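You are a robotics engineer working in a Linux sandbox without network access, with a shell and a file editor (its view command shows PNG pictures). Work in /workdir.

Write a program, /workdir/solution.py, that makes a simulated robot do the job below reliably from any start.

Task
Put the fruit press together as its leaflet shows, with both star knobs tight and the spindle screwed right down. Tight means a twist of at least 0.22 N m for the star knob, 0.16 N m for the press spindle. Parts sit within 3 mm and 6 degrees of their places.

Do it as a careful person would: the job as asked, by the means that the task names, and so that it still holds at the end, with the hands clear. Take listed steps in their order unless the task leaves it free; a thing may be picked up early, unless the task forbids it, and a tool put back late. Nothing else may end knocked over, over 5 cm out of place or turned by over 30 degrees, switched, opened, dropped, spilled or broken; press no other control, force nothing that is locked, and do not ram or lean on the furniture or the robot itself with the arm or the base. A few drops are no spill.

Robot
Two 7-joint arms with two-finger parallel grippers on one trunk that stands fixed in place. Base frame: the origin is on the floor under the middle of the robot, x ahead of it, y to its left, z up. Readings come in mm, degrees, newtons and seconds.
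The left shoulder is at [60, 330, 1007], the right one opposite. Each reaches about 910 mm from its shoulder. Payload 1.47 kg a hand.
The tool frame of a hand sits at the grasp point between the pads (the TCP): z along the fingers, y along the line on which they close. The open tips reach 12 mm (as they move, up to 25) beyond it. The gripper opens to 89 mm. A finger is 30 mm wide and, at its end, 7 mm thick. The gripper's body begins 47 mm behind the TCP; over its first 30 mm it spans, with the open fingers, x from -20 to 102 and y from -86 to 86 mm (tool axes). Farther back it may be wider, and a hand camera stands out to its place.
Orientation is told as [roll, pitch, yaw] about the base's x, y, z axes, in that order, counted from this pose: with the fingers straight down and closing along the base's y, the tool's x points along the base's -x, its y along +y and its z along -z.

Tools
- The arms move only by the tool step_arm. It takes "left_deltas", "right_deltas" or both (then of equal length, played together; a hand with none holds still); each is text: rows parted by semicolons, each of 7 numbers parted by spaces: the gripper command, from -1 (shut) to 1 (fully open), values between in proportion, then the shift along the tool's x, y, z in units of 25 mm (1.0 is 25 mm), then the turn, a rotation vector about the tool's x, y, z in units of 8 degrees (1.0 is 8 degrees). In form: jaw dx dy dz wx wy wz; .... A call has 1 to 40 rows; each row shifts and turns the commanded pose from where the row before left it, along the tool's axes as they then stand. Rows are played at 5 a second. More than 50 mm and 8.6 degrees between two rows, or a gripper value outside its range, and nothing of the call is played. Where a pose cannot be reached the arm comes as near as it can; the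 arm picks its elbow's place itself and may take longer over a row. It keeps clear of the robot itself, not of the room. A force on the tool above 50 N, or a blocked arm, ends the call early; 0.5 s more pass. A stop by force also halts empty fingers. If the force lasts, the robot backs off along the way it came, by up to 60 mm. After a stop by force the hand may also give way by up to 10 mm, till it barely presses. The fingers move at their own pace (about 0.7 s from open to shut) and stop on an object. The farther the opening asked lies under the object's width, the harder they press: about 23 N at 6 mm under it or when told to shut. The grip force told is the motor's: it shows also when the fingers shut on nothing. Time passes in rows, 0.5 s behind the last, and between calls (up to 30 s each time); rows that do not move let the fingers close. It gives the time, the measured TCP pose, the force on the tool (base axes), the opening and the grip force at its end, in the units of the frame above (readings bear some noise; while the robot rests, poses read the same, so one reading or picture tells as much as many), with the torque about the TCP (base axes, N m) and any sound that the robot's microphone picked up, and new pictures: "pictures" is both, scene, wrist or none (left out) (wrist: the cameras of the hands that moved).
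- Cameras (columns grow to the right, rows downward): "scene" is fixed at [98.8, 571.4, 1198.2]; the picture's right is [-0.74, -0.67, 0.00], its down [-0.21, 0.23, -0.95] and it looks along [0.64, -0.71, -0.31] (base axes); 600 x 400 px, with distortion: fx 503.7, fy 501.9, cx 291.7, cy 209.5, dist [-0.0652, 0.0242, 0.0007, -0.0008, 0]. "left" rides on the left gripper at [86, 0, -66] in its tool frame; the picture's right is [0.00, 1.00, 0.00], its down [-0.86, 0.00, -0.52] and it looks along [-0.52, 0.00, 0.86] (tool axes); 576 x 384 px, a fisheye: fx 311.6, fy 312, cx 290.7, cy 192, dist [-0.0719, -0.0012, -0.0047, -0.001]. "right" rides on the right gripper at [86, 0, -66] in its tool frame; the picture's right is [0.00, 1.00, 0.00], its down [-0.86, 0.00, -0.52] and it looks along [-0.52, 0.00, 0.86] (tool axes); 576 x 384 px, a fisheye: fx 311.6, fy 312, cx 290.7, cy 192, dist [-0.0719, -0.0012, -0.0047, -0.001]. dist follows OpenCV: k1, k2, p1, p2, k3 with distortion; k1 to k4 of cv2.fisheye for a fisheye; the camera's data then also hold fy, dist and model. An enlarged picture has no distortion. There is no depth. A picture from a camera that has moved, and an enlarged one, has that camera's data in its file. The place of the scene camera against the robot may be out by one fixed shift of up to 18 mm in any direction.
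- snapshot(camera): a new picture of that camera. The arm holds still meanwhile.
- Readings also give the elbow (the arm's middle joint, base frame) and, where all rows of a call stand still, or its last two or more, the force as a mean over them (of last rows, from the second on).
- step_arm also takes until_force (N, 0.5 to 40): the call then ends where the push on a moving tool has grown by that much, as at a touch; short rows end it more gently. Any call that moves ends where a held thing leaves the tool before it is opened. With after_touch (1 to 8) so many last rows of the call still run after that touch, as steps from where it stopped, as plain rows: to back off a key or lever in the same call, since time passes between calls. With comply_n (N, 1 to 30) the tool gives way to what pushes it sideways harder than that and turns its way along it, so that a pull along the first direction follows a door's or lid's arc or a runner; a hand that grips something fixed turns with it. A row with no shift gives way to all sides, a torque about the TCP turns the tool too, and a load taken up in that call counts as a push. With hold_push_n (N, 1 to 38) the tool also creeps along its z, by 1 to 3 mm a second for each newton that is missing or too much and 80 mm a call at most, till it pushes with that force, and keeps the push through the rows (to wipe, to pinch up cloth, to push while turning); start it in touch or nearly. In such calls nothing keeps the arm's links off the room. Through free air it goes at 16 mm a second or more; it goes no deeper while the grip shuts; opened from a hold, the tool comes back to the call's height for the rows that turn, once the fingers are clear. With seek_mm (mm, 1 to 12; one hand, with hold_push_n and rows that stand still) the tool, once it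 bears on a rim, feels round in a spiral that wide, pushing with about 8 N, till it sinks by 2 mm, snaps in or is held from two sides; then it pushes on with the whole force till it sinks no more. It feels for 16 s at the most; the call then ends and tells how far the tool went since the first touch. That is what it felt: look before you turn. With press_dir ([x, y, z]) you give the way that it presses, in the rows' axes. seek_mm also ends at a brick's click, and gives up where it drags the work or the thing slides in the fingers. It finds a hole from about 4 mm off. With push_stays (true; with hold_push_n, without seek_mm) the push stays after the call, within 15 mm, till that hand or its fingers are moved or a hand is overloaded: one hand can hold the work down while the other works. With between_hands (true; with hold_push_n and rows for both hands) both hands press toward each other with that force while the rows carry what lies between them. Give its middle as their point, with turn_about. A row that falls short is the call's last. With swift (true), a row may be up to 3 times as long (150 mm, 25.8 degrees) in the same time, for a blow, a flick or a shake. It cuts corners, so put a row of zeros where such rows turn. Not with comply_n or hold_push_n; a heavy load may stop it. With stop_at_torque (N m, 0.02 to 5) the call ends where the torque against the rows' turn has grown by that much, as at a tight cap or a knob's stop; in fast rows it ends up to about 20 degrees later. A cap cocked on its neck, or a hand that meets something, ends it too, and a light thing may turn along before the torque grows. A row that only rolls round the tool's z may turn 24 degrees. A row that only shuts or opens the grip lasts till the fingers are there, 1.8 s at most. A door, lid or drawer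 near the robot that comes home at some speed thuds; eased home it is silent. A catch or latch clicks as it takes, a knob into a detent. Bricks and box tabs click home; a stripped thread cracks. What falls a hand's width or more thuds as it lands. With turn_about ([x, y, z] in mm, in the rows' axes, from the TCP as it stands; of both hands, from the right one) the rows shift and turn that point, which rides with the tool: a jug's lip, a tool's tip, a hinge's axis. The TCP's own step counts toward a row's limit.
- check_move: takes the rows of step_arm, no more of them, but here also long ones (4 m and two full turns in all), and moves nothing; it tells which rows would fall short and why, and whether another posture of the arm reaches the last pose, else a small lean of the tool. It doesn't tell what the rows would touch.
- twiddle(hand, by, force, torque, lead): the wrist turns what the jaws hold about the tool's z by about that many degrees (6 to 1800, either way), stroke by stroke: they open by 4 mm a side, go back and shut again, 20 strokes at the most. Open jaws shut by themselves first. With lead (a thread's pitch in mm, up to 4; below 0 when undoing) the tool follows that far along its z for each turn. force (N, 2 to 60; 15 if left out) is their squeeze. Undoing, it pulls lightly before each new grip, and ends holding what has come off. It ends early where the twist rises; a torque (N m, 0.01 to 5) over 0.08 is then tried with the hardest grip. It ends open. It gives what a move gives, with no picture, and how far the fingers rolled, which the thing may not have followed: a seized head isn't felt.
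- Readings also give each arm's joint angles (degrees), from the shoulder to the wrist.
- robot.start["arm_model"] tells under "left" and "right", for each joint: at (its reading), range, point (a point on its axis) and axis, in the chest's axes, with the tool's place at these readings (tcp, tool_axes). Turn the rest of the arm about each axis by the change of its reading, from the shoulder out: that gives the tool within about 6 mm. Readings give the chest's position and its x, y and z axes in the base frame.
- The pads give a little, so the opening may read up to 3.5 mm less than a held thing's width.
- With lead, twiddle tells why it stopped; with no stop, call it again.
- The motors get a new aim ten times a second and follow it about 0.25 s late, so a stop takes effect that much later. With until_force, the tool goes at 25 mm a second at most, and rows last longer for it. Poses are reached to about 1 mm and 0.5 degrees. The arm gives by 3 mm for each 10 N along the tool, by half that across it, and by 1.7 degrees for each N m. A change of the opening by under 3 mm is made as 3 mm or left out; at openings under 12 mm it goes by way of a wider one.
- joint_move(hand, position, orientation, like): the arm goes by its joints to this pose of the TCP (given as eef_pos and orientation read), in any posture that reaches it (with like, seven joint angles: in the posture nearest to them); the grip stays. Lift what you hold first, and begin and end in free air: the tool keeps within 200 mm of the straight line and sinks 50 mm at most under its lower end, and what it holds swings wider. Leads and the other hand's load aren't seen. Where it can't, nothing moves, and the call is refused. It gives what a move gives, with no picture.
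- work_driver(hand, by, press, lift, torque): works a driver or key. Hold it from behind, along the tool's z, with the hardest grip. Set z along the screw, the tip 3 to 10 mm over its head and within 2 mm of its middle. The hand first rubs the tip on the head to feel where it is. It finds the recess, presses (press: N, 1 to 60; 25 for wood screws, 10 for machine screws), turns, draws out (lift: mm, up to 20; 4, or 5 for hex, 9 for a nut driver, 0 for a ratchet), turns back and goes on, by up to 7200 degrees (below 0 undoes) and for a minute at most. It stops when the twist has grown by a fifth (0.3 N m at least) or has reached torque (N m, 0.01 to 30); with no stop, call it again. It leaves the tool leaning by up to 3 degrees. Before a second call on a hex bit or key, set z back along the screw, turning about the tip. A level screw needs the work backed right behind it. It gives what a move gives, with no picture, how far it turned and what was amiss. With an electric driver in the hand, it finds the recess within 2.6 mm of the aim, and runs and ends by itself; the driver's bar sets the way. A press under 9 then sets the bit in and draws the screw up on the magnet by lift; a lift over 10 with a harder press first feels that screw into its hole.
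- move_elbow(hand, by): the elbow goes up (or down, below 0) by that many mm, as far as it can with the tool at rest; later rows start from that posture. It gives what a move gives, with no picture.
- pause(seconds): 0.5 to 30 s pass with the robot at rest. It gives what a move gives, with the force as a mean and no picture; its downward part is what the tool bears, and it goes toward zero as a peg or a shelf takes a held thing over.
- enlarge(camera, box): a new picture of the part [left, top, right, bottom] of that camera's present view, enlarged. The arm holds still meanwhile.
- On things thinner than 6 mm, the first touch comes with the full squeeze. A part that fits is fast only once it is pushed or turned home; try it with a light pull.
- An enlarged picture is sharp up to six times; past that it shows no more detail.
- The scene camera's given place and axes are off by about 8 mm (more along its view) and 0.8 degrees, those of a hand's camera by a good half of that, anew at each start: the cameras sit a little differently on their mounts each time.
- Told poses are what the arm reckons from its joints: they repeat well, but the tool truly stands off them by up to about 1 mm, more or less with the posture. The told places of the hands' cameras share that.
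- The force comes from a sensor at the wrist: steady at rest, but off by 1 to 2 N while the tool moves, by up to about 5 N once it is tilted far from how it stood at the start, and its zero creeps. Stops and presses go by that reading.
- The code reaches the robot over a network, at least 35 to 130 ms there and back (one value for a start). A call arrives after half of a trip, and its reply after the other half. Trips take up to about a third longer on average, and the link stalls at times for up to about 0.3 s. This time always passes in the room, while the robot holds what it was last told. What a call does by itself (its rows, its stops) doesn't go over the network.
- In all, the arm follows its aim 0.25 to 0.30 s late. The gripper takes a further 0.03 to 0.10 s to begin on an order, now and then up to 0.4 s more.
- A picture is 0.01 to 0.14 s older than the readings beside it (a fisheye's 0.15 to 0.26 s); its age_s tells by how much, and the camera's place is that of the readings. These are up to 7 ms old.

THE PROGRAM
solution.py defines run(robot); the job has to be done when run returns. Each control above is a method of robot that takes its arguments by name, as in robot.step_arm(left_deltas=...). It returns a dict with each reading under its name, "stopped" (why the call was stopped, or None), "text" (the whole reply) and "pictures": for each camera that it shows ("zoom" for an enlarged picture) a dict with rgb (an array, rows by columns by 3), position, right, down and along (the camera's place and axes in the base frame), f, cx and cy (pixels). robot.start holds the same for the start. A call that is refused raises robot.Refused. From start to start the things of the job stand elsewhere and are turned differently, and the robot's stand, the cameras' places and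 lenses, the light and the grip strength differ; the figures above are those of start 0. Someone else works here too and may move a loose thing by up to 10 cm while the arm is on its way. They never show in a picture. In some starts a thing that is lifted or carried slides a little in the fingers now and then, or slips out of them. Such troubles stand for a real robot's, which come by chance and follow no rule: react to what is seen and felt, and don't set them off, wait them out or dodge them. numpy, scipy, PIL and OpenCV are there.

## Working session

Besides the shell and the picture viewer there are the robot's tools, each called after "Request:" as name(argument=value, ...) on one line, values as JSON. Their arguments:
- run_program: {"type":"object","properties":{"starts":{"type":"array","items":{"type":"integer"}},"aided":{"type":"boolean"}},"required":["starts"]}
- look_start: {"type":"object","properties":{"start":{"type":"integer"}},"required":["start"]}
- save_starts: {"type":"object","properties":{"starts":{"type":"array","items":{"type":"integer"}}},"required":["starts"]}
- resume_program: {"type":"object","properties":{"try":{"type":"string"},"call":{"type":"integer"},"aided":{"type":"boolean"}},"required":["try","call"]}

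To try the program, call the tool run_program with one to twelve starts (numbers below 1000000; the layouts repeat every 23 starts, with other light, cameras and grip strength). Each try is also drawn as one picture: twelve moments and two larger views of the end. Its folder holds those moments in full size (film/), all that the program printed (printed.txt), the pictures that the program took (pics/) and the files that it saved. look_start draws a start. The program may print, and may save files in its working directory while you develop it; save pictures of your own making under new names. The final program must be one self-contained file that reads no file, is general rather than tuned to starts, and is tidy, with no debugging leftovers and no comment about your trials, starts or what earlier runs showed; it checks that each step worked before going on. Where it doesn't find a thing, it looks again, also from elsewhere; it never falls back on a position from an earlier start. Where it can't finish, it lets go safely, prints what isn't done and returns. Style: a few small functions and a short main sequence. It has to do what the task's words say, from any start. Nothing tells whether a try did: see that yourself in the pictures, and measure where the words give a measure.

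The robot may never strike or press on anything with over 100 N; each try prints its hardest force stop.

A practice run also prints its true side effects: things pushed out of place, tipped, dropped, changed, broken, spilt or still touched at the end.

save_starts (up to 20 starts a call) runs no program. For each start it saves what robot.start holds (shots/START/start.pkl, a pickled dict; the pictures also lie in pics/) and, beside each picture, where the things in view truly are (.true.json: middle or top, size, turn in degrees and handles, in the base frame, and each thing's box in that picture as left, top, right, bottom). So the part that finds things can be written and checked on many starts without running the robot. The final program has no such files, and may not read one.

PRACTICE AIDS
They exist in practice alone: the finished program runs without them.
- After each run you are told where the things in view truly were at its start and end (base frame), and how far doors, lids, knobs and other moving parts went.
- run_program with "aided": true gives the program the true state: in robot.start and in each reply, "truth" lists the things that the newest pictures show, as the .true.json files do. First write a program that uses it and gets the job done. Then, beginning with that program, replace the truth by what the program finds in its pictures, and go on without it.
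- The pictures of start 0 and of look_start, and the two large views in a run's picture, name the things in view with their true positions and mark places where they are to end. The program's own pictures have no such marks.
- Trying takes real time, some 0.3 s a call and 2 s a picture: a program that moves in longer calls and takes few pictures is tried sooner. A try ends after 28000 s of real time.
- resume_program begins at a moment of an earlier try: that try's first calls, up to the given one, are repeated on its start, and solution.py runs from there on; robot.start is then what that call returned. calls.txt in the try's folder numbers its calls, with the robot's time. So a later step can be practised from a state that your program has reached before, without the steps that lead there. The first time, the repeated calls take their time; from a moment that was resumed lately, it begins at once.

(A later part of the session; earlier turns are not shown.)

```bash
cd /workdir; cat src/1_geometry.py src/2_arm.py
```

```text
"""Puts the fruit press together in the order of its leaflet.

Lengths are in mm and angles in degrees; a pose is a 4 x 4 matrix. Every part is a set of convex
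solids that serves both to find it in the hand cameras' pictures and to keep the hands clear of it.
"""
import itertools
from collections import namedtuple
from contextlib import suppress
from functools import lru_cache

import cv2
import numpy as np
from scipy.linalg import block_diag
from scipy.optimize import least_squares
from scipy.spatial import ConvexHull, KDTree
from scipy.spatial.distance import cdist
from scipy.spatial.transform import Rotation

inv, norm = np.linalg.inv, np.linalg.norm
UP = np.array([0.0, 0.0, 1.0])
TABLE = (470, -740), (1030, 580)


class Trouble(Exception):
    """A step did not work out."""


class FellShort(Trouble):
    """An arm did not reach its aim."""


# ---------------------------------------------------------------- poses

def cos(degrees):
    return np.cos(np.radians(degrees))


def shift(x=0.0, y=0.0, z=0.0):
    pose = np.eye(4)
    pose[:3, 3] = x, y, z
    return pose


def turn(axis, degrees):
    pose, i, j = np.eye(4), *{"x": (1, 2), "y": (2, 0), "z": (0, 1)}[axis]
    c, s = np.cos(np.radians(degrees)), np.sin(np.radians(degrees))
    pose[[i, i, j, j], [i, j, i, j]] = c, -s, s, c
    return pose


def nudge(step):
    """The pose for a shift and a rotation vector."""
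    pose = shift(*step[:3])
    pose[:3, :3] = Rotation.from_rotvec(step[3:], degrees=True).as_matrix()
    return pose


def step_between(a, b):
    """The shift and rotation vector that lead from pose a to pose b, in a's axes."""
    pose = inv(a) @ b
    return np.r_[pose[:3, 3], Rotation.from_matrix(pose[:3, :3]).as_rotvec(degrees=True)]


def moved(pose, points):
    return np.asarray(points, float) @ pose[:3, :3].T + pose[:3, 3]


def raised(pose, height):
    return shift(z=height) @ pose


def swung(pose, centre, degrees):
    """The pose turned about the upright line through centre."""
    return shift(*centre) @ turn("z", degrees) @ shift(*-np.asarray(centre)) @ pose


def bearing(vector):
    return np.degrees(np.arctan2(vector[1], vector[0]))


def wrapped(angle, period=360):
    return (angle + period / 2) % period - period / 2


def pointing(heading, lean):
    """Tool axes that lean from straight down toward heading, with the camera on the upper side."""
    return turn("z", heading) @ turn("y", -lean) @ turn("x", 180)


def heading_of(tool):
    return bearing(tool[:3, 1]) + 90


def angle_between(a, b):
    """Between unit vectors."""
    return np.degrees(np.arccos(np.clip((a * b).sum(axis=-1), -1, 1)))


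def square_to(axis, vector):
    """The unit vector along the part of vector that is square to the unit vector axis."""
    part = vector - (vector * axis).sum(axis=-1, keepdims=True) * axis
    return part / (norm(part, axis=-1, keepdims=True) + 1e-9)


def is_upright(pose):
    """On either end."""
    return abs(pose[2, 2]) > 0.97


def overturned(height):
    """The pose that puts a thing of this height on its head."""
    return shift(z=height) @ turn("x", 180)


# ---------------------------------------------------------------- shapes

class Solid:
    """A convex body. Its outline is sought in pictures if seen; it hides and blocks if hard."""

    def __init__(self, corners, seen=True, hard=True):
        hull = ConvexHull(corners)
        self.corners, self.seen, self.hard = hull.points, seen, hard
        self.planes = np.unique(hull.equations.round(4), axis=0)
        self.faces = hull.points[hull.simplices]

    def surface(self, spacing):
        """Points strewn over the faces."""
        points = []
        for a, b, c in self.faces:
            u, v = np.meshgrid(*(np.linspace(0, 1, int(length / spacing) + 2)
                                 for length in (max(norm(b - a), norm(c - a)), norm(c - b))))
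            u, v = u.reshape(-1, 1), v.reshape(-1, 1)
            points.append(a + u * (b - a) + u * v * (c - b))
        points = np.vstack(points)
        return points[np.unique((points / (0.6 * spacing)).round(), axis=0, return_index=True)[1]]

    def outside(self, points):
        """How far each point lies outside each face."""
        return points @ self.planes[:, :3].T + self.planes[:, 3]

    def hides(self, points, eye):
        """Which of the points lie behind or in this body, seen from eye."""
        rays = eye - points
        rays /= norm(rays, axis=1, keepdims=True)
        depth = -0.15 - self.outside(points)
        rate = rays @ self.planes[:, :3].T + 1e-9
        enter = np.where(rate < 0, depth / rate, 0).max(axis=1)
        leave = np.where(rate > 0, depth / rate, np.inf).min(axis=1)
        return leave > np.maximum(enter, 0)


def slab(x, y, z0, z1):
    return np.array(list(itertools.product((-x, x), (-y, y), (z0, z1))), float)


def circle(radius, z, count=12):
    angles = np.linspace(0, 2 * np.pi, count, endpoint=False)
    return np.column_stack([radius * np.cos(angles), radius * np.sin(angles), np.full(count, z)])


def lathe(*profile, x=0, y=0):
    """The corners of an upright round body, from (radius, height) pairs."""
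    return np.vstack([circle(radius, z, 48 if radius > 30 else 24) for radius, z in profile]) + (x, y, 0)


def rod(radius, z0, z1, x=0, y=0):
    return lathe((radius, z0), (radius, z1), x=x, y=y)


def disc(radius, z, x=0, y=0):
    """A circle that shows on a face."""
    return Solid(rod(radius, z, z + 0.02, x, y), hard=False)


def ring(inner, outer, z0, z1):
    sector = [(r * np.cos(a), r * np.sin(a), z) for r in (inner, outer) for a in (-0.131, 0.131) for z in (z0, z1)]
    return [Solid(moved(turn("z", a), sector), seen=False) for a in range(0, 360, 15)]


def grid(xs, ys, zs):
    return np.array(list(itertools.product(xs, ys, zs)), float)


class Shape:
    """A kind of thing, upright with its foot at the origin.

    It is the same after a turn by period, and on its head if both ends are alike. Marks are (colour, points) pairs
    by which it is told from afar; body is the one that serves instead when it has tipped over.
    """

    def __init__(self, name, period, solids, marks=(), body=None, spacing=4, ends_alike=False):
        self.name, self.period, self.solids, self.marks, self.body = name, period, solids, marks, body
        hard = [solid for solid in solids if solid.hard]
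        self.points = np.vstack([solid.surface(spacing) for solid in hard])
        self.boxes = np.array([(solid.corners.min(axis=0), solid.corners.max(axis=0)) for solid in hard])
        self.middle = (self.points.min(axis=0) + self.points.max(axis=0)) / 2
        self.radius = norm(self.points - self.middle, axis=1).max()
        self.spins = [turn("z", angle) for angle in range(0, 360, period)]
        self.spins += [overturned(2 * self.middle[2]) @ spin for spin in self.spins if ends_alike]
        trials = np.random.default_rng(0).uniform(self.points.min(axis=0) - 8, self.points.max(axis=0) + 8, (3000, 3))
        self.halo = trials[np.abs(np.min([solid.outside(trials).max(axis=1) for solid in hard], axis=0) - 6) < 1.5]

    def marks_at(self, rest):
        """The marks as they lie at this pose, and points all round where the first one's colour does not show."""
        marks, halo = [self.body] if self.body and rest[2, 2] < 0.9 else self.marks, moved(rest, self.halo)
        return [(colour, moved(rest, points)) for colour, points in marks] + [("no " + marks[0][0], halo[halo[:, 2] > 4][:36])]

    def lying(self, axes):
        """The pose in which it lies, so turned, on the level zero with its middle over the origin."""
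        pose = axes @ shift(*-self.middle)
        return raised(pose, -moved(pose, self.points)[:, 2].min())


class Thing:
    def __init__(self, shape, pose):
        self.shape, self.pose = shape, pose
        self.fitted = self.astray = self.in_doubt = False

    @property
    def middle(self):
        return moved(self.pose, self.shape.middle)

    @property
    def points(self):
        return moved(self.pose, self.shape.points)

    def contains(self, points):
        points = moved(inv(self.pose), points)
        return np.any([solid.outside(points).max(axis=1) < 0 for solid in self.shape.solids if solid.hard], axis=0)

    def hides(self, points, eye):
        points, eye = moved(inv(self.pose), points), moved(inv(self.pose), eye)
        return np.any([solid.hides(points, eye) for solid in self.shape.solids if solid.hard], axis=0)


# Heights on the press count from the table.
ROD_Y, ROD_TOP, POST_TOP, BEAM_FOOT, BEAM_TOP, NUT_TOP = 118, 192, 100, 160, 182, 188
SOCKET_RADIUS, SOCKET_FLOOR, SOCKET_TOP, HOOP_FOOT = 60, 27, 46, 113

BASE = Shape("base", 180, [
    Solid(slab(99.6, 154.7, 1.4, 20.2)), Solid(lathe((90.5, 20.5), (91.3, 39.7)), hard=False), disc(86.7, 39.7),
    *ring(87.2, 90.8, 20, 39.4), *ring(52, 70, 20, SOCKET_TOP), Solid(rod(87, 20, SOCKET_FLOOR), seen=False),
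    Solid(slab(14, 5, 20, 34) - (104, 0, 0), seen=False),
    *(disc(3.8, 22, x, y) for x in (-82, 82) for y in (-138, 138)),
    *(Solid(rod(radius, z0, z1, y=y)) for y in (-ROD_Y, ROD_Y)
      for radius, z0, z1 in ((16.7, 20.4, 28.5), (10.8, 29, POST_TOP), (3.8, POST_TOP, ROD_TOP - 1.5)))],
    [("red", np.vstack([circle(30, 25), circle(80, 30)])),
     ("wood", grid((-85, -45, 45, 85), (-140, -105, 105, 140), [20]))], spacing=7)
STAVE = Shape("stave", 180, [Solid(np.vstack([slab(11.9, 5, 3, 97), slab(10.8, 3.9, 0, 100)]))],
              [("pale wood", grid((-8, 8), [0], range(5, 96, 15)))], spacing=3, ends_alike=True)
SLOTS = [shift(x, y, 6) for x in range(-95, 96, 38) for y in (-36, 36)]
RACK = Shape("stave rack", 180, [
    Solid(slab(119.2, 47.3, 0, 5)), *(Solid(slab(119, 11, 5, 22) + (0, y, 0), seen=False) for y in (-36, 36))], spacing=7)
FULL_RACK = Shape("stave rack", 180, RACK.solids + [Solid(moved(slot, STAVE.solids[0].corners)) for slot in SLOTS],
                  [("slate", grid(range(-100, 101, 40), (-12, 12), [6])),
                   ("pale wood", np.array([moved(slot, (0, 0, 95)) for slot in SLOTS]))], spacing=20)
HOOP = Shape("hoop", 15, [Solid(rod(70.9, 0, 18), hard=False), disc(56.1, 17), *ring(56.7, 70.4, 0, 16.5)],
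             [("red", circle(63, 12))])
PLATE = Shape("pressing plate", 15, [
    Solid(rod(52.9, 0.5, 15.3)), Solid(lathe((15.6, 15.6), (15.6, 81), (13.5, 83.5))), disc(13.2, 84.5)],
    [("wood", circle(45, 12)), ("steel", circle(7, 85, 4))],
    ("wood", np.vstack([circle(48, 3, 8), circle(48, 13, 8), *(circle(11, z, 3) for z in (45, 60, 75))])))
SLEEVE = Shape("sleeve", 15, [Solid(rod(11, 0, 60)), disc(11, 60), disc(4.5, 59.9), disc(11, 0), disc(4.5, 0.08)],
               [("steel", circle(8.3, 60, 8)), ("no steel", grid([0], [0], [59]))],
               ("steel", np.vstack([circle(5, z, 3) for z in range(5, 56, 10)])), ends_alike=True)
BEAM = Shape("crossbeam", 180, [
    Solid(slab(139.6, 17.8, 0.5, 22)), Solid(rod(14, 22.3, 28)), disc(7.5, 28), disc(4.4, 22, -ROD_Y), disc(4.4, 22, ROD_Y)],
    [("wood", grid((-132, -95, -50, 50, 95, 132), (-10, 10), [20])), ("brass", circle(11, 27, 8))],
    ("wood", grid(range(-132, 133, 33), [0], [11])))
LOBE = [(r * cos(a + 90), r * cos(a)) for a in range(-36, 37, 6) for r in (0, 16 + 1.8 * cos(5 * a))]
KNOB = Shape("star knob", 72, [
    Solid(rod(9.8, 0, 8.5)), disc(4, 0), Solid(lathe((12.2, 7.5), (13.9, 9.7), (13.9, 23.3), (12.2, 25.6)), seen=False),
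    *(Solid(moved(turn("z", a), [(scale * x, scale * y, z) for x, y in LOBE for scale, z in profile]), not hard, hard)
      for a in range(0, 360, 72) for profile, hard in ((((0.89, 8), (1, 10.2), (1, 22.8), (0.89, 25)), False),
                                                       (((0.87, 7.6), (0.98, 9.9), (0.98, 23), (0.87, 25.4)), True)))],
    [("black", np.vstack([circle(14, 11, 7), circle(14, 22, 7), circle(7, 2, 5)]))])
PILOT, HUB_FOOT, BAR_HEIGHT = 36, 52, 72
SPINDLE = Shape("spindle", 180, [
    Solid(lathe((2.6, 0), (4.6, 2), (4.6, PILOT))), Solid(rod(7, PILOT - 0.5, HUB_FOOT), seen=False),
    Solid(lathe((11.8, HUB_FOOT), (13.8, HUB_FOOT + 2), (13.8, 80), (11.8, 82))),
    *(Solid(moved(shift(z=BAR_HEIGHT) @ turn("y", a), rod(3.9, 13, 46))) for a in (-90, 90))],
    [("red", grid((-7, 7), [0], (68, 78))),
     ("steel", np.vstack([grid((-40, -32, -24, 24, 32, 40), [0], [BAR_HEIGHT]), grid([0], [0], (10, 25))]))], spacing=3)
STAND = Shape("spindle stand", 180, [Solid(slab(19.9, 17.8, 0.3, 40)), disc(7.7, 40), Solid(slab(31.8, 17.8, 0, 3.7))],
              [("pale wood", grid((-14, 14), (-12, 0, 12), [38])), ("pale wood", grid((-28, 28), (-12, 12), [3]))])
LEAFLET = Shape("leaflet", 360, [Solid(moved(turn("y", 38), slab(1, 210, 2, 297)))],
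                [("paper", moved(turn("y", 38), grid([0], range(-200, 201, 50), [8]))),
                 ("paper", moved(turn("y", 38), grid([0], (-203, 203), (10, 40, 70, 100)))),
                 ("table", np.vstack([grid([-12], range(-200, 201, 100), [0]), grid((0, 20), (-250, 250), [0])]))], spacing=10)

# The ways in which a part can rest on the table, with its length along y.
UPRIGHT, ON_HEAD, ON_FACE, ACROSS = np.eye(4), turn("x", 180), turn("x", 90), turn("z", 90)
RESTS = {shape: [shape.lying(axes) for axes in ways] for shape, ways in {
    STAVE: (UPRIGHT, ON_FACE, ON_FACE @ ACROSS), HOOP: (UPRIGHT,), PLATE: (UPRIGHT, turn("x", 119)),
    SLEEVE: (UPRIGHT, ON_FACE), BEAM: (ACROSS, ACROSS @ ON_FACE, ACROSS @ ON_HEAD, turn("y", 90)),
    KNOB: (UPRIGHT, ON_HEAD, ON_FACE, ON_FACE @ turn("z", 36)), SPINDLE: (ON_FACE,)}.items()}


# ---------------------------------------------------------------- the hand

def finger_reach(opening):
    """How far the fingertips stand beyond the TCP."""
    return np.sqrt(55 ** 2 - (opening / 2 - 9) ** 2) - 30


@lru_cache(None)
def hand_boxes(opening):
    """The fingers, their links, the gripper's body and the camera as (low, high) corners in tool axes."""
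    y, z = opening / 2, finger_reach(opening)
    finger = [((-16, y, z - 50), (16, y + 7, z)), ((-9, y, z - 50), (9, y + 14, z - 12)),
              ((-15, y, -50), (15, y + 18, z - 39)), ((-8, y, z - 78), (8, y + 33, z - 50)),
              ((-7, 40, -88), (7, 53 + 0.73 * y, z - 62))]
    other = [((x0, -y1, z0), (x1, -y0, z1)) for (x0, y0, z0), (x1, y1, z1) in finger]
    body = [((-23, -50, -75), (23, 50, -47)), ((-29, -50, -110), (29, 50, -75)), ((-38, -48, -200), (38, 48, -110)),
            ((-56, -15, -121), (0, 15, -84)), ((70, -15, -102), (108, 15, -64)), ((0, -8, -132), (85, 8, -90))]
    return np.array(finger + other + body, float)


@lru_cache(None)
def hand_shape(opening):
    """What the hand hides from its own camera."""
    boxes = hand_boxes(opening)[:11]
    return Shape("hand", 360, [Solid(list(itertools.product(*box.T)), seen=False) for box in boxes], spacing=50)


# The shut fingertips' face toward the camera.
TIPS = Shape("fingertips", 360, [Solid(slab(0.01, 6.1, 9, 23.4) + (15, 0, 0))])

# The open hand comes to a grip, and leaves it, along the fingers for the length lead, and else straight down.
Grip = namedtuple("Grip", "pose width opening cost lead")
# Grips that cost so much hold a thing askew; they serve only to get it to a free place.
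ROUGH = 20


def grip_at(top, heading, lean, forward, depth, width, opening, cost=0.0, lead=0):
    """A grip whose fingers reach so far forward of the point top and so deep under it, in the thing's axes."""
    tip = shift(forward - 15 * abs(cos(lean)), 0, 15 * cos(90 - lean) - depth)
    pose = shift(*top) @ turn("z", heading) @ tip @ pointing(0, lean) @ shift(z=-finger_reach(width))
    return Grip(pose, width, opening, cost + abs(lean - 28) / 15, lead)


def all_round(top, heading, forward, depth, width, leans=(35, 45, 55, 67, 79, 90), frames=(UPRIGHT,), play=10, cost=5):
    """Grips by which a thing can be taken lying and be turned over, with the camera on either side."""
    return [Grip(frame @ grip_at(top, heading, lean, forward, depth, width, 0).pose @ turn("z", roll), width, width + play, cost, 20)
            for lean in leans for roll in (0, 180) for frame in frames]


GRIPS = {
    STAVE: [grip_at((0, 0, 100), 0, lean, forward, depth, 10, 17, (22 - depth) / 5 + (forward - 13) / 9)
            for lean in (10, 20, 30, 40) for forward in (13, 18, 22) for depth in (22, 16, 11)]
    + [grip_at((0, 0, 100), 90, lean, 30 * cos(lean) - 3, 11.3, 24, 29, 3) for lean in (15, 25, 35, 45)]
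    + [grip for heading, forward, width, play, cost in (
        (90, 2.5, 24, 10, 5), (0, 8, 10, 10, 5), (90, 1.5, 24, 5, 9), (83, 0, 24, 7, ROUGH), (97, 0, 24, 7, ROUGH),
        (73, 7, 24, 10, ROUGH), (107, 7, 24, 10, ROUGH), (-20, 2, 10, 12, ROUGH), (20, 2, 10, 12, ROUGH))
       for depth in (32, 48, 65, 82, 98, 112)
       for grip in all_round((0, 0, 100), heading, forward, depth, width, play=play, cost=cost)],
    HOOP: [grip_at((0, side * 62.7, 18), 0, lean, 30 * cos(lean) + 0.4 * (lean - 45), 13, 16.5, 32)
           for side in (-1, 1) for lean in (25, 35, 45, 52, 60)]
    + [grip for side in (-1, 1)
       for grip in all_round((0, side * 62.7, 18), 0, 21, 13, 16.5, (35, 45, 55), (UPRIGHT, overturned(18)))],
    PLATE: [grip_at((0, 0, 85), 0, lean, 15, depth, 32, 48, (30 - depth) / 8)
            for lean in (10, 20, 30, 40, 50, 60) for depth in (30, 22)]
    + all_round((0, 0, 85), 0, 11, 32, 32, (60, 70, 80, 90))
    + all_round((0, 0, 53), 0, 15, 18, 15, (0,), (shift(z=7.9) @ ON_FACE,), 16, ROUGH),
    SLEEVE: [grip_at((0, 0, 60), 0, lean, 14, depth, 22, opening, (38 - opening) / 10 + (28 - depth) / 8)
             for lean in (0, 10, 20, 30, 40, 50) for depth, opening in ((28, 38), (18, 30))]
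    + all_round((0, 0, 60), 0, 8, 32, 22) + all_round((0, 0, 60), 0, 8, 58, 22),
    BEAM: [grip_at((x, 0, 22), 0, lean, 15, depth, 36, opening, abs(x) / 30 + (52 - opening) / 5)
           for x in (-55, -30, 0, 30, 55) for lean in (10, 20, 30, 40) for depth, opening in ((18, 52), (18, 46), (11, 42))]
    + [grip for x in (-110, -45, 45, 110) for top, depth, width, frames in (
        (22, 18, 36, (UPRIGHT, overturned(22))), (18, 28, 22, (shift(z=11) @ ON_FACE,)))
       for grip in all_round((x, 0, top), 0, 15, depth, width, (20, 40, 55), frames, cost=3 + abs(x) / 15)],
    KNOB: [grip_at((0, 0, 26), heading, lean, 15, depth, 33, opening, (46 - opening) / 6)
           for heading in (0, 180) for lean in (0, 10, 20, 30, 40) for depth, opening in ((21, 46), (11 + lean / 5, 40))]
    + [grip for heading in (90, 270)
       for grip in all_round((0, 0, 26), heading, 12, 22, 33, (15, 35, 55, 75), (UPRIGHT, overturned(26)))]
    + all_round((0, 0, 18), 0, 15, 28, 26, (10, 28, 46), [shift(z=13) @ turn("x", a) @ turn("z", b) for a in (-90, 90) for b in (0, 180)]),
    SPINDLE: [grip_at((0, 0, 82), 0, lean, 14, 28, 28, 42) for lean in (10, 20, 30, 40, 50, 60)]
    + [grip for lean, depth in ((55, 47), (68, 46.6), (80, 46), (90, 44.6), (105, 43.5), (120, 44.2)) for forward in (10, 7)
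       for grip in all_round((0, 0, 82), 90, forward, depth, 28, (lean,), cost=15 - forward + abs(lean - 80) / 8)]
    + all_round((0, 0, 0), 90, 7, -2, 9, (80, 100))
    + [grip for x in (-34, 34) for heading in (0, 180)
       for grip in all_round((x, 0, 0), heading, 15, 9, 8, (0, 20), (shift(z=BAR_HEIGHT) @ ON_FACE,))],
}


# ---------------------------------------------------------------- driving an arm

CAMERA = shift(86, 0, -66) @ turn("y", -31.2) @ turn("z", 90)
DOWNWARD = turn("y", 180)
POSTURE = [0, 0, 0, 110, 0, 60, 0]


def line(start, end, stride=40, swing=8.4):
    """Poses in even steps from start (left out) to end."""
    step = step_between(start, end)
    count = int(max(norm(step[:3]) / stride, norm(step[3:]) / swing)) + 1
    return [start @ nudge(step * (i + 1) / count) for i in range(count)]


def arc(pose, axis, start, end, swing):
    """The pose turned about the upright line through axis, in even steps from the angle start (left out) to end."""
    return [swung(pose, axis, angle) for angle in np.linspace(start, end, int(abs(end - start) / swing) + 2)[1:]]


class Arm:
    """One arm: its readings, its camera, the opening asked of its fingers and what it holds."""

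    def __init__(self, robot, side):
        self.robot, self.side = robot, side
        self.model, self.chest = robot.start["arm_model"][side], shift(*robot.start["chest position"])
        self.shoulder = moved(self.chest, self.model["point"][0])
        self.lens = robot.start["pictures"][side]
        self.mount, self.table_tones = np.eye(4), None
        self.load = self.grip = None
        self.read(robot.start)
        self.opening, self.aim = self.width, self.pose

    def read(self, reply):
        self.pose = shift(*reply[self.side + "_eef_pos"])
        self.pose[:3, :3] = Rotation.from_euler("xyz", reply[self.side + "_orientation"], degrees=True).as_matrix()
        self.pose = self.pose @ DOWNWARD
        self.width, self.joints = reply[self.side + "_width"], np.array(reply[self.side + "_joint angles"])
        self.force = np.array(reply[self.side + "_wrist_force"])
        self.torque = np.array(reply[self.side + "_wrist_torque"])
        if self.load:
            self.load.pose = self.pose @ inv(self.grip)

    def is_contorted(self):
        """Whether the joints have drifted far from the posture with the elbow up."""
        return (np.abs(self.joints - POSTURE) > (80, 90, 115, 180, 150, 64, 170)).any()

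    def tool_at(self, joints):
        """The tool's pose at these joint angles."""
        pose, tool = self.chest, shift(*self.model["tcp"])
        for point, axis, angle in zip(self.model["point"], self.model["axis"], joints - self.model["at"]):
            pose = pose @ shift(*point) @ nudge(np.r_[0, 0, 0, np.multiply(angle, axis)]) @ inv(shift(*point))
        tool[:3, :3] = np.transpose(self.model["tool_axes"])
        return pose @ tool

    def wrist(self, tools):
        """Where the middle of the wrist lies from the shoulder at these tool poses, and the way from it to the hand."""
        back = tools[..., :3, 3] - 246.8 * tools[..., :3, 2] - self.shoulder
        outward = square_to(tools[..., :3, 2], back)
        return back - 76 * outward, outward

    def strain(self, tools, slack=0):
        """How awkward these tool poses are: stretched, cramped, with the wrist straight or rolled. Infinite beyond reach."""
        wrist, outward = self.wrist(tools)
        length = norm(wrist, axis=-1, keepdims=True)
        along, fingers = wrist / length, tools[..., :3, 2]
        droop = 12.8 + np.degrees(np.arccos(np.clip((34716 + length ** 2) / (702.4 * length), -1, 1)))
        forearm = along * cos(droop) - square_to(along, UP) * cos(90 - droop)
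        under = angle_between(square_to(forearm, fingers), square_to(forearm, -UP)) < 125
        bend, roll = angle_between(forearm, fingers) * np.where(under, 1, -1), angle_between(outward, tools[..., :3, 0])
        spare = 648.8 - length[..., 0]
        strain = (np.maximum(45 - spare, 0) + np.maximum(spare - 260, 0) / 3 + np.maximum(30 - bend, 0)) / 15 + (roll / 90) ** 2
        margin = np.min([spare - 6, 390 - spare, 168 - roll, bend - 8], axis=0)
        return np.where((margin > -slack) & (fingers[..., 2] < 0.1), strain, np.inf)

    def play(self, poses, strained=False, **options):
        """Passes through the poses; returns why the arm stopped, or None.

        The steps count from the measured pose or, where the arm may be strained against something, from its last aim.
        """
        jaw = np.clip(self.opening / 44.45 - 1, -1, 1)
        for first in range(0, len(poses), 36):
            start = self.aim if strained else self.pose
            lead_in = [] if options.get("swift") else line(start, poses[first], 48, 8.5)[:-1]
            batch = [start, *lead_in, *poses[first:first + 36]]
            rows = [np.r_[jaw, step_between(a, b) / (25, 25, 25, 8, 8, 8)] for a, b in zip(batch, batch[1:])]
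            text = ";".join(" ".join(f"{value:.5f}" for value in row) for row in rows)
            reply = self.robot.step_arm(**{self.side + "_deltas": text}, **options)
            self.read(reply)
            self.aim = self.pose if reply["stopped"] else batch[-1]
            dropped = "left the tool" in (reply["stopped"] or "")
            if self.load and (self.width < 4 or dropped):
                lost, self.load = self.load, None
                lost.in_doubt = True
                raise Trouble(f"the {lost.shape.name} slipped out of the fingers")
            if dropped:
                return self.play(poses[-1:], **options)
            if reply["stopped"]:
                return reply["stopped"]
        return None

    def check_at(self, goal):
        if norm(self.pose[:3, 3] - goal[:3, 3]) > 8:
            raise FellShort(f"the {self.side} arm fell short")

    def travel(self, poses, **options):
        """Moves through free air."""
        stopped = self.play(poses + poses[-1:], **options)
        self.aim = self.pose
        if stopped:
            raise Trouble(f"the {self.side} arm was stopped: {stopped}")
        self.check_at(poses[-1])

    def feel(self, goals, force, stride=8):
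        """Goes through the goals until the push has grown by force; true if it touched."""
        if self.play([pose for a, b in zip([self.pose] + goals, goals) for pose in line(a, b, stride)], until_force=force):
            return True
        self.check_at(goals[-1])
        return False

    def set_opening(self, opening):
        self.opening = opening
        self.play([self.aim], strained=True)

    def twist(self, axis):
        """The torque on the resting hand about the upright line through axis, in N m."""
        self.read(self.robot.pause(seconds=0.6))
        return (self.torque + np.cross(self.pose[:3, 3] - axis, self.force) / 1000)[2]

    def swing_to(self, goal):
        """Goes to goal by the joints, into the posture with the elbow up; in stages if they are wound up."""
        stages = np.linspace(self.joints, POSTURE, 6)[1:-1] if self.is_contorted() else []
        for pose, joints in [(self.tool_at(joints), joints.tolist()) for joints in stages] + [(goal, POSTURE)]:
            angles = Rotation.from_matrix((pose @ inv(DOWNWARD))[:3, :3]).as_euler("xyz", degrees=True)
            with suppress(self.robot.Refused):
                self.read(self.robot.joint_move(hand=self.side, position=pose[:3, 3].tolist(), orientation=angles.tolist(), like=joints))
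        self.aim = self.pose

    def picture(self, point, radius):
        """An enlarged picture of all within radius of point."""
        x, y, z = moved(inv(self.pose @ CAMERA @ self.mount), point)
        angle = np.arctan2(np.hypot(x, y), z)
        scale = self.lens["f"] * angle * (1 + self.lens["dist"][0] * angle ** 2) / max(np.hypot(x, y), 1e-6)
        size = np.array(self.lens["rgb"].shape[1::-1])
        half = np.clip(self.lens["f"] * np.arctan(max(radius, 64) / norm((x, y, z))), 48, size[1] / 2)
        centre = np.clip((self.lens["cx"] + scale * x, self.lens["cy"] + scale * y), half, size - half)
        reply = self.robot.enlarge(camera=self.side, box=[int(v) for v in (*centre - half, *centre + half)])
        return View(reply["pictures"]["zoom"], self)
```

```bash
cd /workdir; cat src/3_vision.py
```

```text
# ---------------------------------------------------------------- measuring in pictures

# The middle and spread of brightness, red over green and green over blue, as logarithms relative to the table.
COLOURS = {"table": ((-0.05, 0, 0), (0.35, 0.05, 0.08)), "red": ((-0.9, 0.8, -0.1), (0.6, 0.3, 0.15)),
           "wood": ((-0.65, 0.24, 0.16), (0.45, 0.08, 0.13)), "pale wood": ((-0.25, 0.18, 0.22), (0.4, 0.09, 0.11)),
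           "brass": ((-0.3, 0.19, 0.7), (0.5, 0.15, 0.3)), "steel": ((0.1, -0.05, -0.15), (0.6, 0.07, 0.08)),
           "black": ((-1.9, -0.05, -0.1), (0.9, 0.15, 0.17)), "slate": ((-0.95, 0.04, -0.04), (0.35, 0.07, 0.09)),
           "paper": ((0.35, -0.02, -0.13), (0.3, 0.07, 0.1))}


class View:
    """An enlarged picture from a hand's camera."""

    def __init__(self, picture, arm):
        self.arm, self.rgb = arm, picture["rgb"]
        self.f, self.centre = picture["f"], np.array([picture["cx"], picture["cy"]])
        self.hand = Thing(hand_shape(round(arm.width)), arm.pose)
        lab = cv2.cvtColor(cv2.GaussianBlur(self.rgb.astype(np.float32) / 255, (0, 0), 0.9), cv2.COLOR_RGB2Lab)
        self.slopes = [cv2.Sobel(lab, -1, *axis, scale=1 / 8) for axis in ((1, 0), (0, 1))]
        self.novelty = 1

    @property
    def camera(self):
        return self.hand.pose @ CAMERA @ self.arm.mount

    def project(self, points):
        local = moved(inv(self.camera), points)
        return self.centre + self.f * local[..., :2] / np.maximum(local[..., 2:], 5)

    def sample(self, image, points):
        """The image's values where the points (rows by columns) show; zero outside."""
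        return cv2.remap(image, self.project(points).astype(np.float32), None, cv2.INTER_LINEAR)

    def uncovered(self, things):
        """One where neither the hand nor any of the things covers the picture, else zero."""
        mask = np.ones(self.rgb.shape[:2], np.float32)
        for thing in [self.hand, *things]:
            for solid in thing.shape.solids:
                outline = cv2.convexHull(self.project(moved(thing.pose, solid.corners)).astype(np.int32))
                cv2.polylines(cv2.fillConvexPoly(mask, outline, 0), [outline], True, 0, 13 if thing is self.hand else 3)
        return mask

    def tones(self):
        """Brightness, red over green and green over blue, as logarithms."""
        logs = np.log(cv2.GaussianBlur(self.rgb.astype(np.float32), (0, 0), 0.8) + 4)
        return np.dstack([logs.mean(axis=2), logs[..., 0] - logs[..., 1], logs[..., 1] - logs[..., 2]])

    def table_tones(self, table):
        """The tones of the table top, which fills most of a wide picture."""
        level = grid(*(range(low, high, 10) for low, high in zip(*TABLE)), [table])[None]
        pixels = self.sample(self.tones(), level)[self.sample(self.uncovered([]), level) > 0.99]
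        return np.median(pixels[np.argsort(pixels[:, 0])][int(0.45 * len(pixels)):int(0.7 * len(pixels))], axis=0)

    def compare(self, earlier, parts, table):
        """Plays down all that an earlier picture from the same place showed alike, save where the parts stood in it."""
        corners = slab(150, 150, 0, 0)[::2] + (*self.camera[:2, 3], table)
        warp = cv2.getPerspectiveTransform(*(view.project(corners).astype(np.float32) for view in (earlier, self)))
        before = cv2.warpPerspective(np.dstack([earlier.tones(), earlier.uncovered(parts)]), warp, self.rgb.shape[1::-1],
                                     borderMode=cv2.BORDER_REPLICATE)
        now, patch = self.tones() - np.median(self.tones() - before[..., :3], axis=(0, 1)), np.ones((3, 3))
        change = (now - now.clip(cv2.erode(before, patch)[..., :3], cv2.dilate(before, patch)[..., :3])) / (0.08, 0.025, 0.03)
        self.novelty = cv2.dilate(1 - 0.8 * before[..., 3] * np.exp(-0.5 * (change ** 2).sum(axis=2)), patch).astype(np.float32)

    def likeness(self, colour):
        """How much each pixel is like the named colour."""
        middle, spread = np.float32(COLOURS[colour])
        return self.novelty * np.exp(-0.5 * (((self.tones() - self.arm.table_tones - middle) / spread) ** 2).sum(axis=2))

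    def hidden(self, points, things):
        """Which points are out of the picture or behind one of the things."""
        pixels, eye = self.project(points), self.camera[:3, 3]
        hidden = (pixels.min(axis=1) < 4) | (pixels.max(axis=1) > len(self.rgb) - 5)
        rays = (points - eye) / norm(points - eye, axis=1, keepdims=True)
        for thing in things:
            near = ~hidden & (norm(np.cross(rays, thing.middle - eye), axis=1) < thing.shape.radius)
            if near.any():
                hidden[near] = thing.hides(points[near], eye)
        return hidden

    def outline(self, thing, others, count=260):
        """Points on the thing's visible outline, their outward normals in the picture, and the visible share."""
        edges = []
        for solid in thing.shape.solids:
            if solid.seen:
                corners = moved(thing.pose, solid.corners)
                loop = corners[cv2.convexHull(self.project(corners).astype(np.float32), returnPoints=False)[:, 0]]
                edges.append(np.stack([loop, np.roll(loop, -1, axis=0)], axis=1))
        edges = np.vstack(edges)
        along = np.diff(self.project(edges), axis=1)[:, 0]
        length = np.minimum(norm(along, axis=1), 2 * len(self.rgb))
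        ends = np.cumsum(length)
        marks = np.arange(1, ends[-1], max(2.5, ends[-1] / 5 / count))
        which = np.searchsorted(ends, marks)
        points = edges[which, 1] + ((ends[which] - marks) / length[which])[:, None] * (edges[which, 0] - edges[which, 1])
        normals = along[which, ::-1] * (1, -1) / norm(along[which], axis=1, keepdims=True)
        own = np.flatnonzero(~thing.hides(points, self.camera[:3, 3]))
        keep = own[~self.hidden(points[own], others if thing.shape is TIPS else [self.hand, *others])]
        share = len(keep) / max(len(own), 1)
        keep = keep[::len(keep) // count + 1]
        return points[keep], normals[keep], share

    def edge_strength(self, points, normals, slip, offsets):
        """How sharply the colour changes across the outline (0 to 1), at these offsets along its normals."""
        at = (self.project(points)[:, None] + slip + offsets[:, None] * normals[:, None]).astype(np.float32)
        dx, dy = (cv2.remap(slope, at, None, cv2.INTER_CUBIC) for slope in self.slopes)
        nx, ny = normals[:, 0, None, None], normals[:, 1, None, None]
        change = np.maximum(norm(dx * nx + dy * ny, axis=2) - norm(dx * ny - dy * nx, axis=2), 0)
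        return change / (change + 1.5)

    def rates(self, points, normals, frame):
        """How far each outline point moves along its normal for a unit step along and about the frame's axes."""
        pixels = self.project(points)
        steps = (frame @ nudge(step) @ inv(frame) for step in 0.1 * np.eye(6))
        return np.column_stack([10 * ((self.project(moved(step, points)) - pixels) * normals).sum(axis=1) for step in steps])


def best_grid_step(strength_at, rates, spans, blur):
    """The step within the spans that lays an outline on the most edges; the grid's spacing, also in pixels."""
    pixels = spans * np.sqrt((rates ** 2).mean(axis=0))
    while np.prod(2 * (pixels / blur).round() + 1) > 7000:
        blur *= 1.15
    counts = (pixels / blur).round().astype(int)
    steps = np.array(list(itertools.product(*(np.linspace(-s, s, 2 * n + 1) if n else [0] for s, n in zip(spans, counts)))))
    offsets = (steps @ rates.T).round().astype(int)
    reach = np.abs(offsets).max() + 1
    strength = strength_at(np.arange(-reach, reach + 1.0)).astype(np.float32)
    strength = cv2.dilate(strength, np.ones((1, 2 * int(blur / 1.6) + 1)))
    strength = cv2.GaussianBlur(strength, (0, 1), 0.5 * blur, sigmaY=0.1)
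    score = strength[np.arange(len(rates)), offsets + reach].mean(axis=1)
    score -= 0.01 * ((steps / np.maximum(spans, 1e-9)) ** 2).sum(axis=1)
    return steps[score.argmax()], spans / np.maximum(counts, 1), blur


def nearest_edges(strength_at, reach):
    """For each outline point the offset of the likeliest edge within reach, and that edge's strength."""
    offsets = np.arange(-reach - 0.25, reach + 0.5, 0.25)
    strength = strength_at(offsets)
    inner = strength[:, 1:-1]
    peaks = inner * (inner >= strength[:, :-2]) * (inner > strength[:, 2:])
    best = (peaks * np.exp(-0.7 * (offsets[1:-1] / reach) ** 2)).argmax(axis=1)
    return offsets[1:-1][best], peaks[np.arange(len(peaks)), best]


Match = namedtuple("Match", "pose score share weight")


def fit(views, thing, spans, others=(), frame=None):
    """Lays the thing's outline on the pictures' edges, by steps within spans along and about the frame's axes.

    Each of several pictures may be a little displaced. The score tells how much of the visible outline lies on edges,
    the share how much of the outline is visible, and the weight (a matrix) how well each step is known.
    """
    frame = shift(*thing.middle) if frame is None else frame
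    others = [other for other in others if other is not thing]
    slips = [(len(views) > 1) * view.f / norm(thing.middle - view.camera[:3, 3]) for view in views]
    spans, trial = np.r_[spans, np.repeat(slips, 2)], Thing(thing.shape, thing.pose)
    total, free, search, blur = np.zeros(len(spans)), spans > 0, spans[:6], np.inf
    for reach in (None, None, None, 3.0, 3.0, 2.0, 2.0):
        if reach is None and blur < 1.6 + max(slips) / 2:
            continue
        points, normals, shares = zip(*(view.outline(trial, others) for view in views))
        sideways = block_diag(*normals)
        if len(sideways) < 12:
            return Match(thing.pose, 0.0, 0.0, None)
        rates = np.hstack([np.vstack([view.rates(*outline, frame @ nudge(total[:6]))
                                      for view, *outline in zip(views, points, normals)]), sideways])

        def strength_at(offsets):
            return np.vstack([view.edge_strength(*outline, offsets) for view, *outline
                              in zip(views, points, normals, total[6:].reshape(-1, 2)) if len(outline[0])])

        if reach is None:
            step, spacing, blur = best_grid_step(strength_at, rates[:, :6], search, 1 + max(slips) / 2)
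            total[:6], search = total[:6] + step, np.minimum(1.5 * spacing, spans[:6])
        else:
            offsets, strength = nearest_edges(strength_at, reach)
            step, prior = np.zeros(free.sum()), 4 / spans[free] ** 2
            trust = 20 * len(views) / len(rates) / (0.15 + 0.05 * (rates[:, :3] ** 2).sum(axis=1).mean())
            for _ in range(5):
                misses = offsets - rates[:, free] @ step
                weighted = trust * rates[:, free].T * strength ** 2 / (1 + (misses / 0.9) ** 2)
                weight = weighted @ rates[:, free] + np.diag(prior)
                step = np.linalg.solve(weight, weighted @ offsets - prior * total[free])
            total[free] += step
        trial.pose = frame @ nudge(total[:6]) @ inv(frame) @ thing.pose
    return Match(trial.pose, float(np.mean(np.minimum(strength / 0.55, 1) * (np.abs(misses) < 1.4))), max(shares), weight)


# ---------------------------------------------------------------- telling things by their colours

def placed(values):
    """The poses for rows of x, y, z, roll, slope and yaw."""
    poses = np.tile(np.eye(4), (len(values), 1, 1))
    poses[:, :3, :3], poses[:, :3, 3] = Rotation.from_euler("yxz", values[:, 3:], degrees=True).as_matrix(), values[:, :3]
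    return poses


class Overview:
    """What some pictures together tell of the colour at any point, with the given things left out."""

    def __init__(self, views, things):
        self.masks, self.layers = {view: view.uncovered(things) for view in views}, {}

    def agreement(self, colour, points):
        """How much the points (rows by columns) look like the colour."""
        name = colour.removeprefix("no ")
        if name not in self.layers:
            self.layers[name] = {view: np.dstack([view.likeness(name) * mask, mask]) for view, mask in self.masks.items()}
        sums = sum(view.sample(layer, points) for view, layer in self.layers[name].items())
        share = (sums[..., 0] + 0.03) / (sums[..., 1] + 0.2)
        return share if name == colour else 1 - share ** 2

    def scores(self, marks, values):
        """How well the marks agree with the pictures at each of the placings."""
        poses = placed(values)
        shares = [self.agreement(colour, points @ poses[:, :3, :3].transpose(0, 2, 1) + poses[:, None, :3, 3]).mean(axis=1)
                  for colour, points in marks]
        return np.prod(shares, axis=0) ** (1 / len(marks))

    def candidates(self, marks, area, levels, slope, apart):
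        """Yields the likeliest placings of the marks that lie so far apart, each with its score, from a random search."""
        low, high = (*area[0], levels[0], -slope, -slope, -200), (*area[1], levels[1], slope, slope, 200)
        rng, found = np.random.default_rng(0), []
        tries = np.vstack([batch[np.argsort(-self.scores([(colour, rng.choice(points, 2)) for colour, points in marks], batch))[:600]]
                           for batch in rng.uniform(low, high, (10, 16000, 6))])
        best, swing = tries[np.argsort(-self.scores(marks, tries))[:150]], 100 / np.ptp(marks[0][1], axis=0).max(initial=30)
        for spread in (16, 12, 9, 6, 4, 3, 2, 1.5):
            steps = rng.normal(0, spread, (150, 16, 6)) * np.repeat([1, swing], 3) * rng.integers(0, 2, (150, 16, 6))
            tries = np.clip(np.hstack([best[:, None], best[:, None] + steps]), low, high)
            scores = self.scores(marks, tries.reshape(-1, 6)).reshape(150, -1)
            best = tries[np.arange(150), scores.argmax(axis=1)]
        for score, pose in sorted(zip(scores.max(axis=1), placed(best)), key=lambda pair: -pair[0]):
            if all(cdist(moved(pose, marks[0][1]), other).min(axis=1).max() > apart for other in found):
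                found.append(moved(pose, marks[0][1]))
                yield score, pose
```

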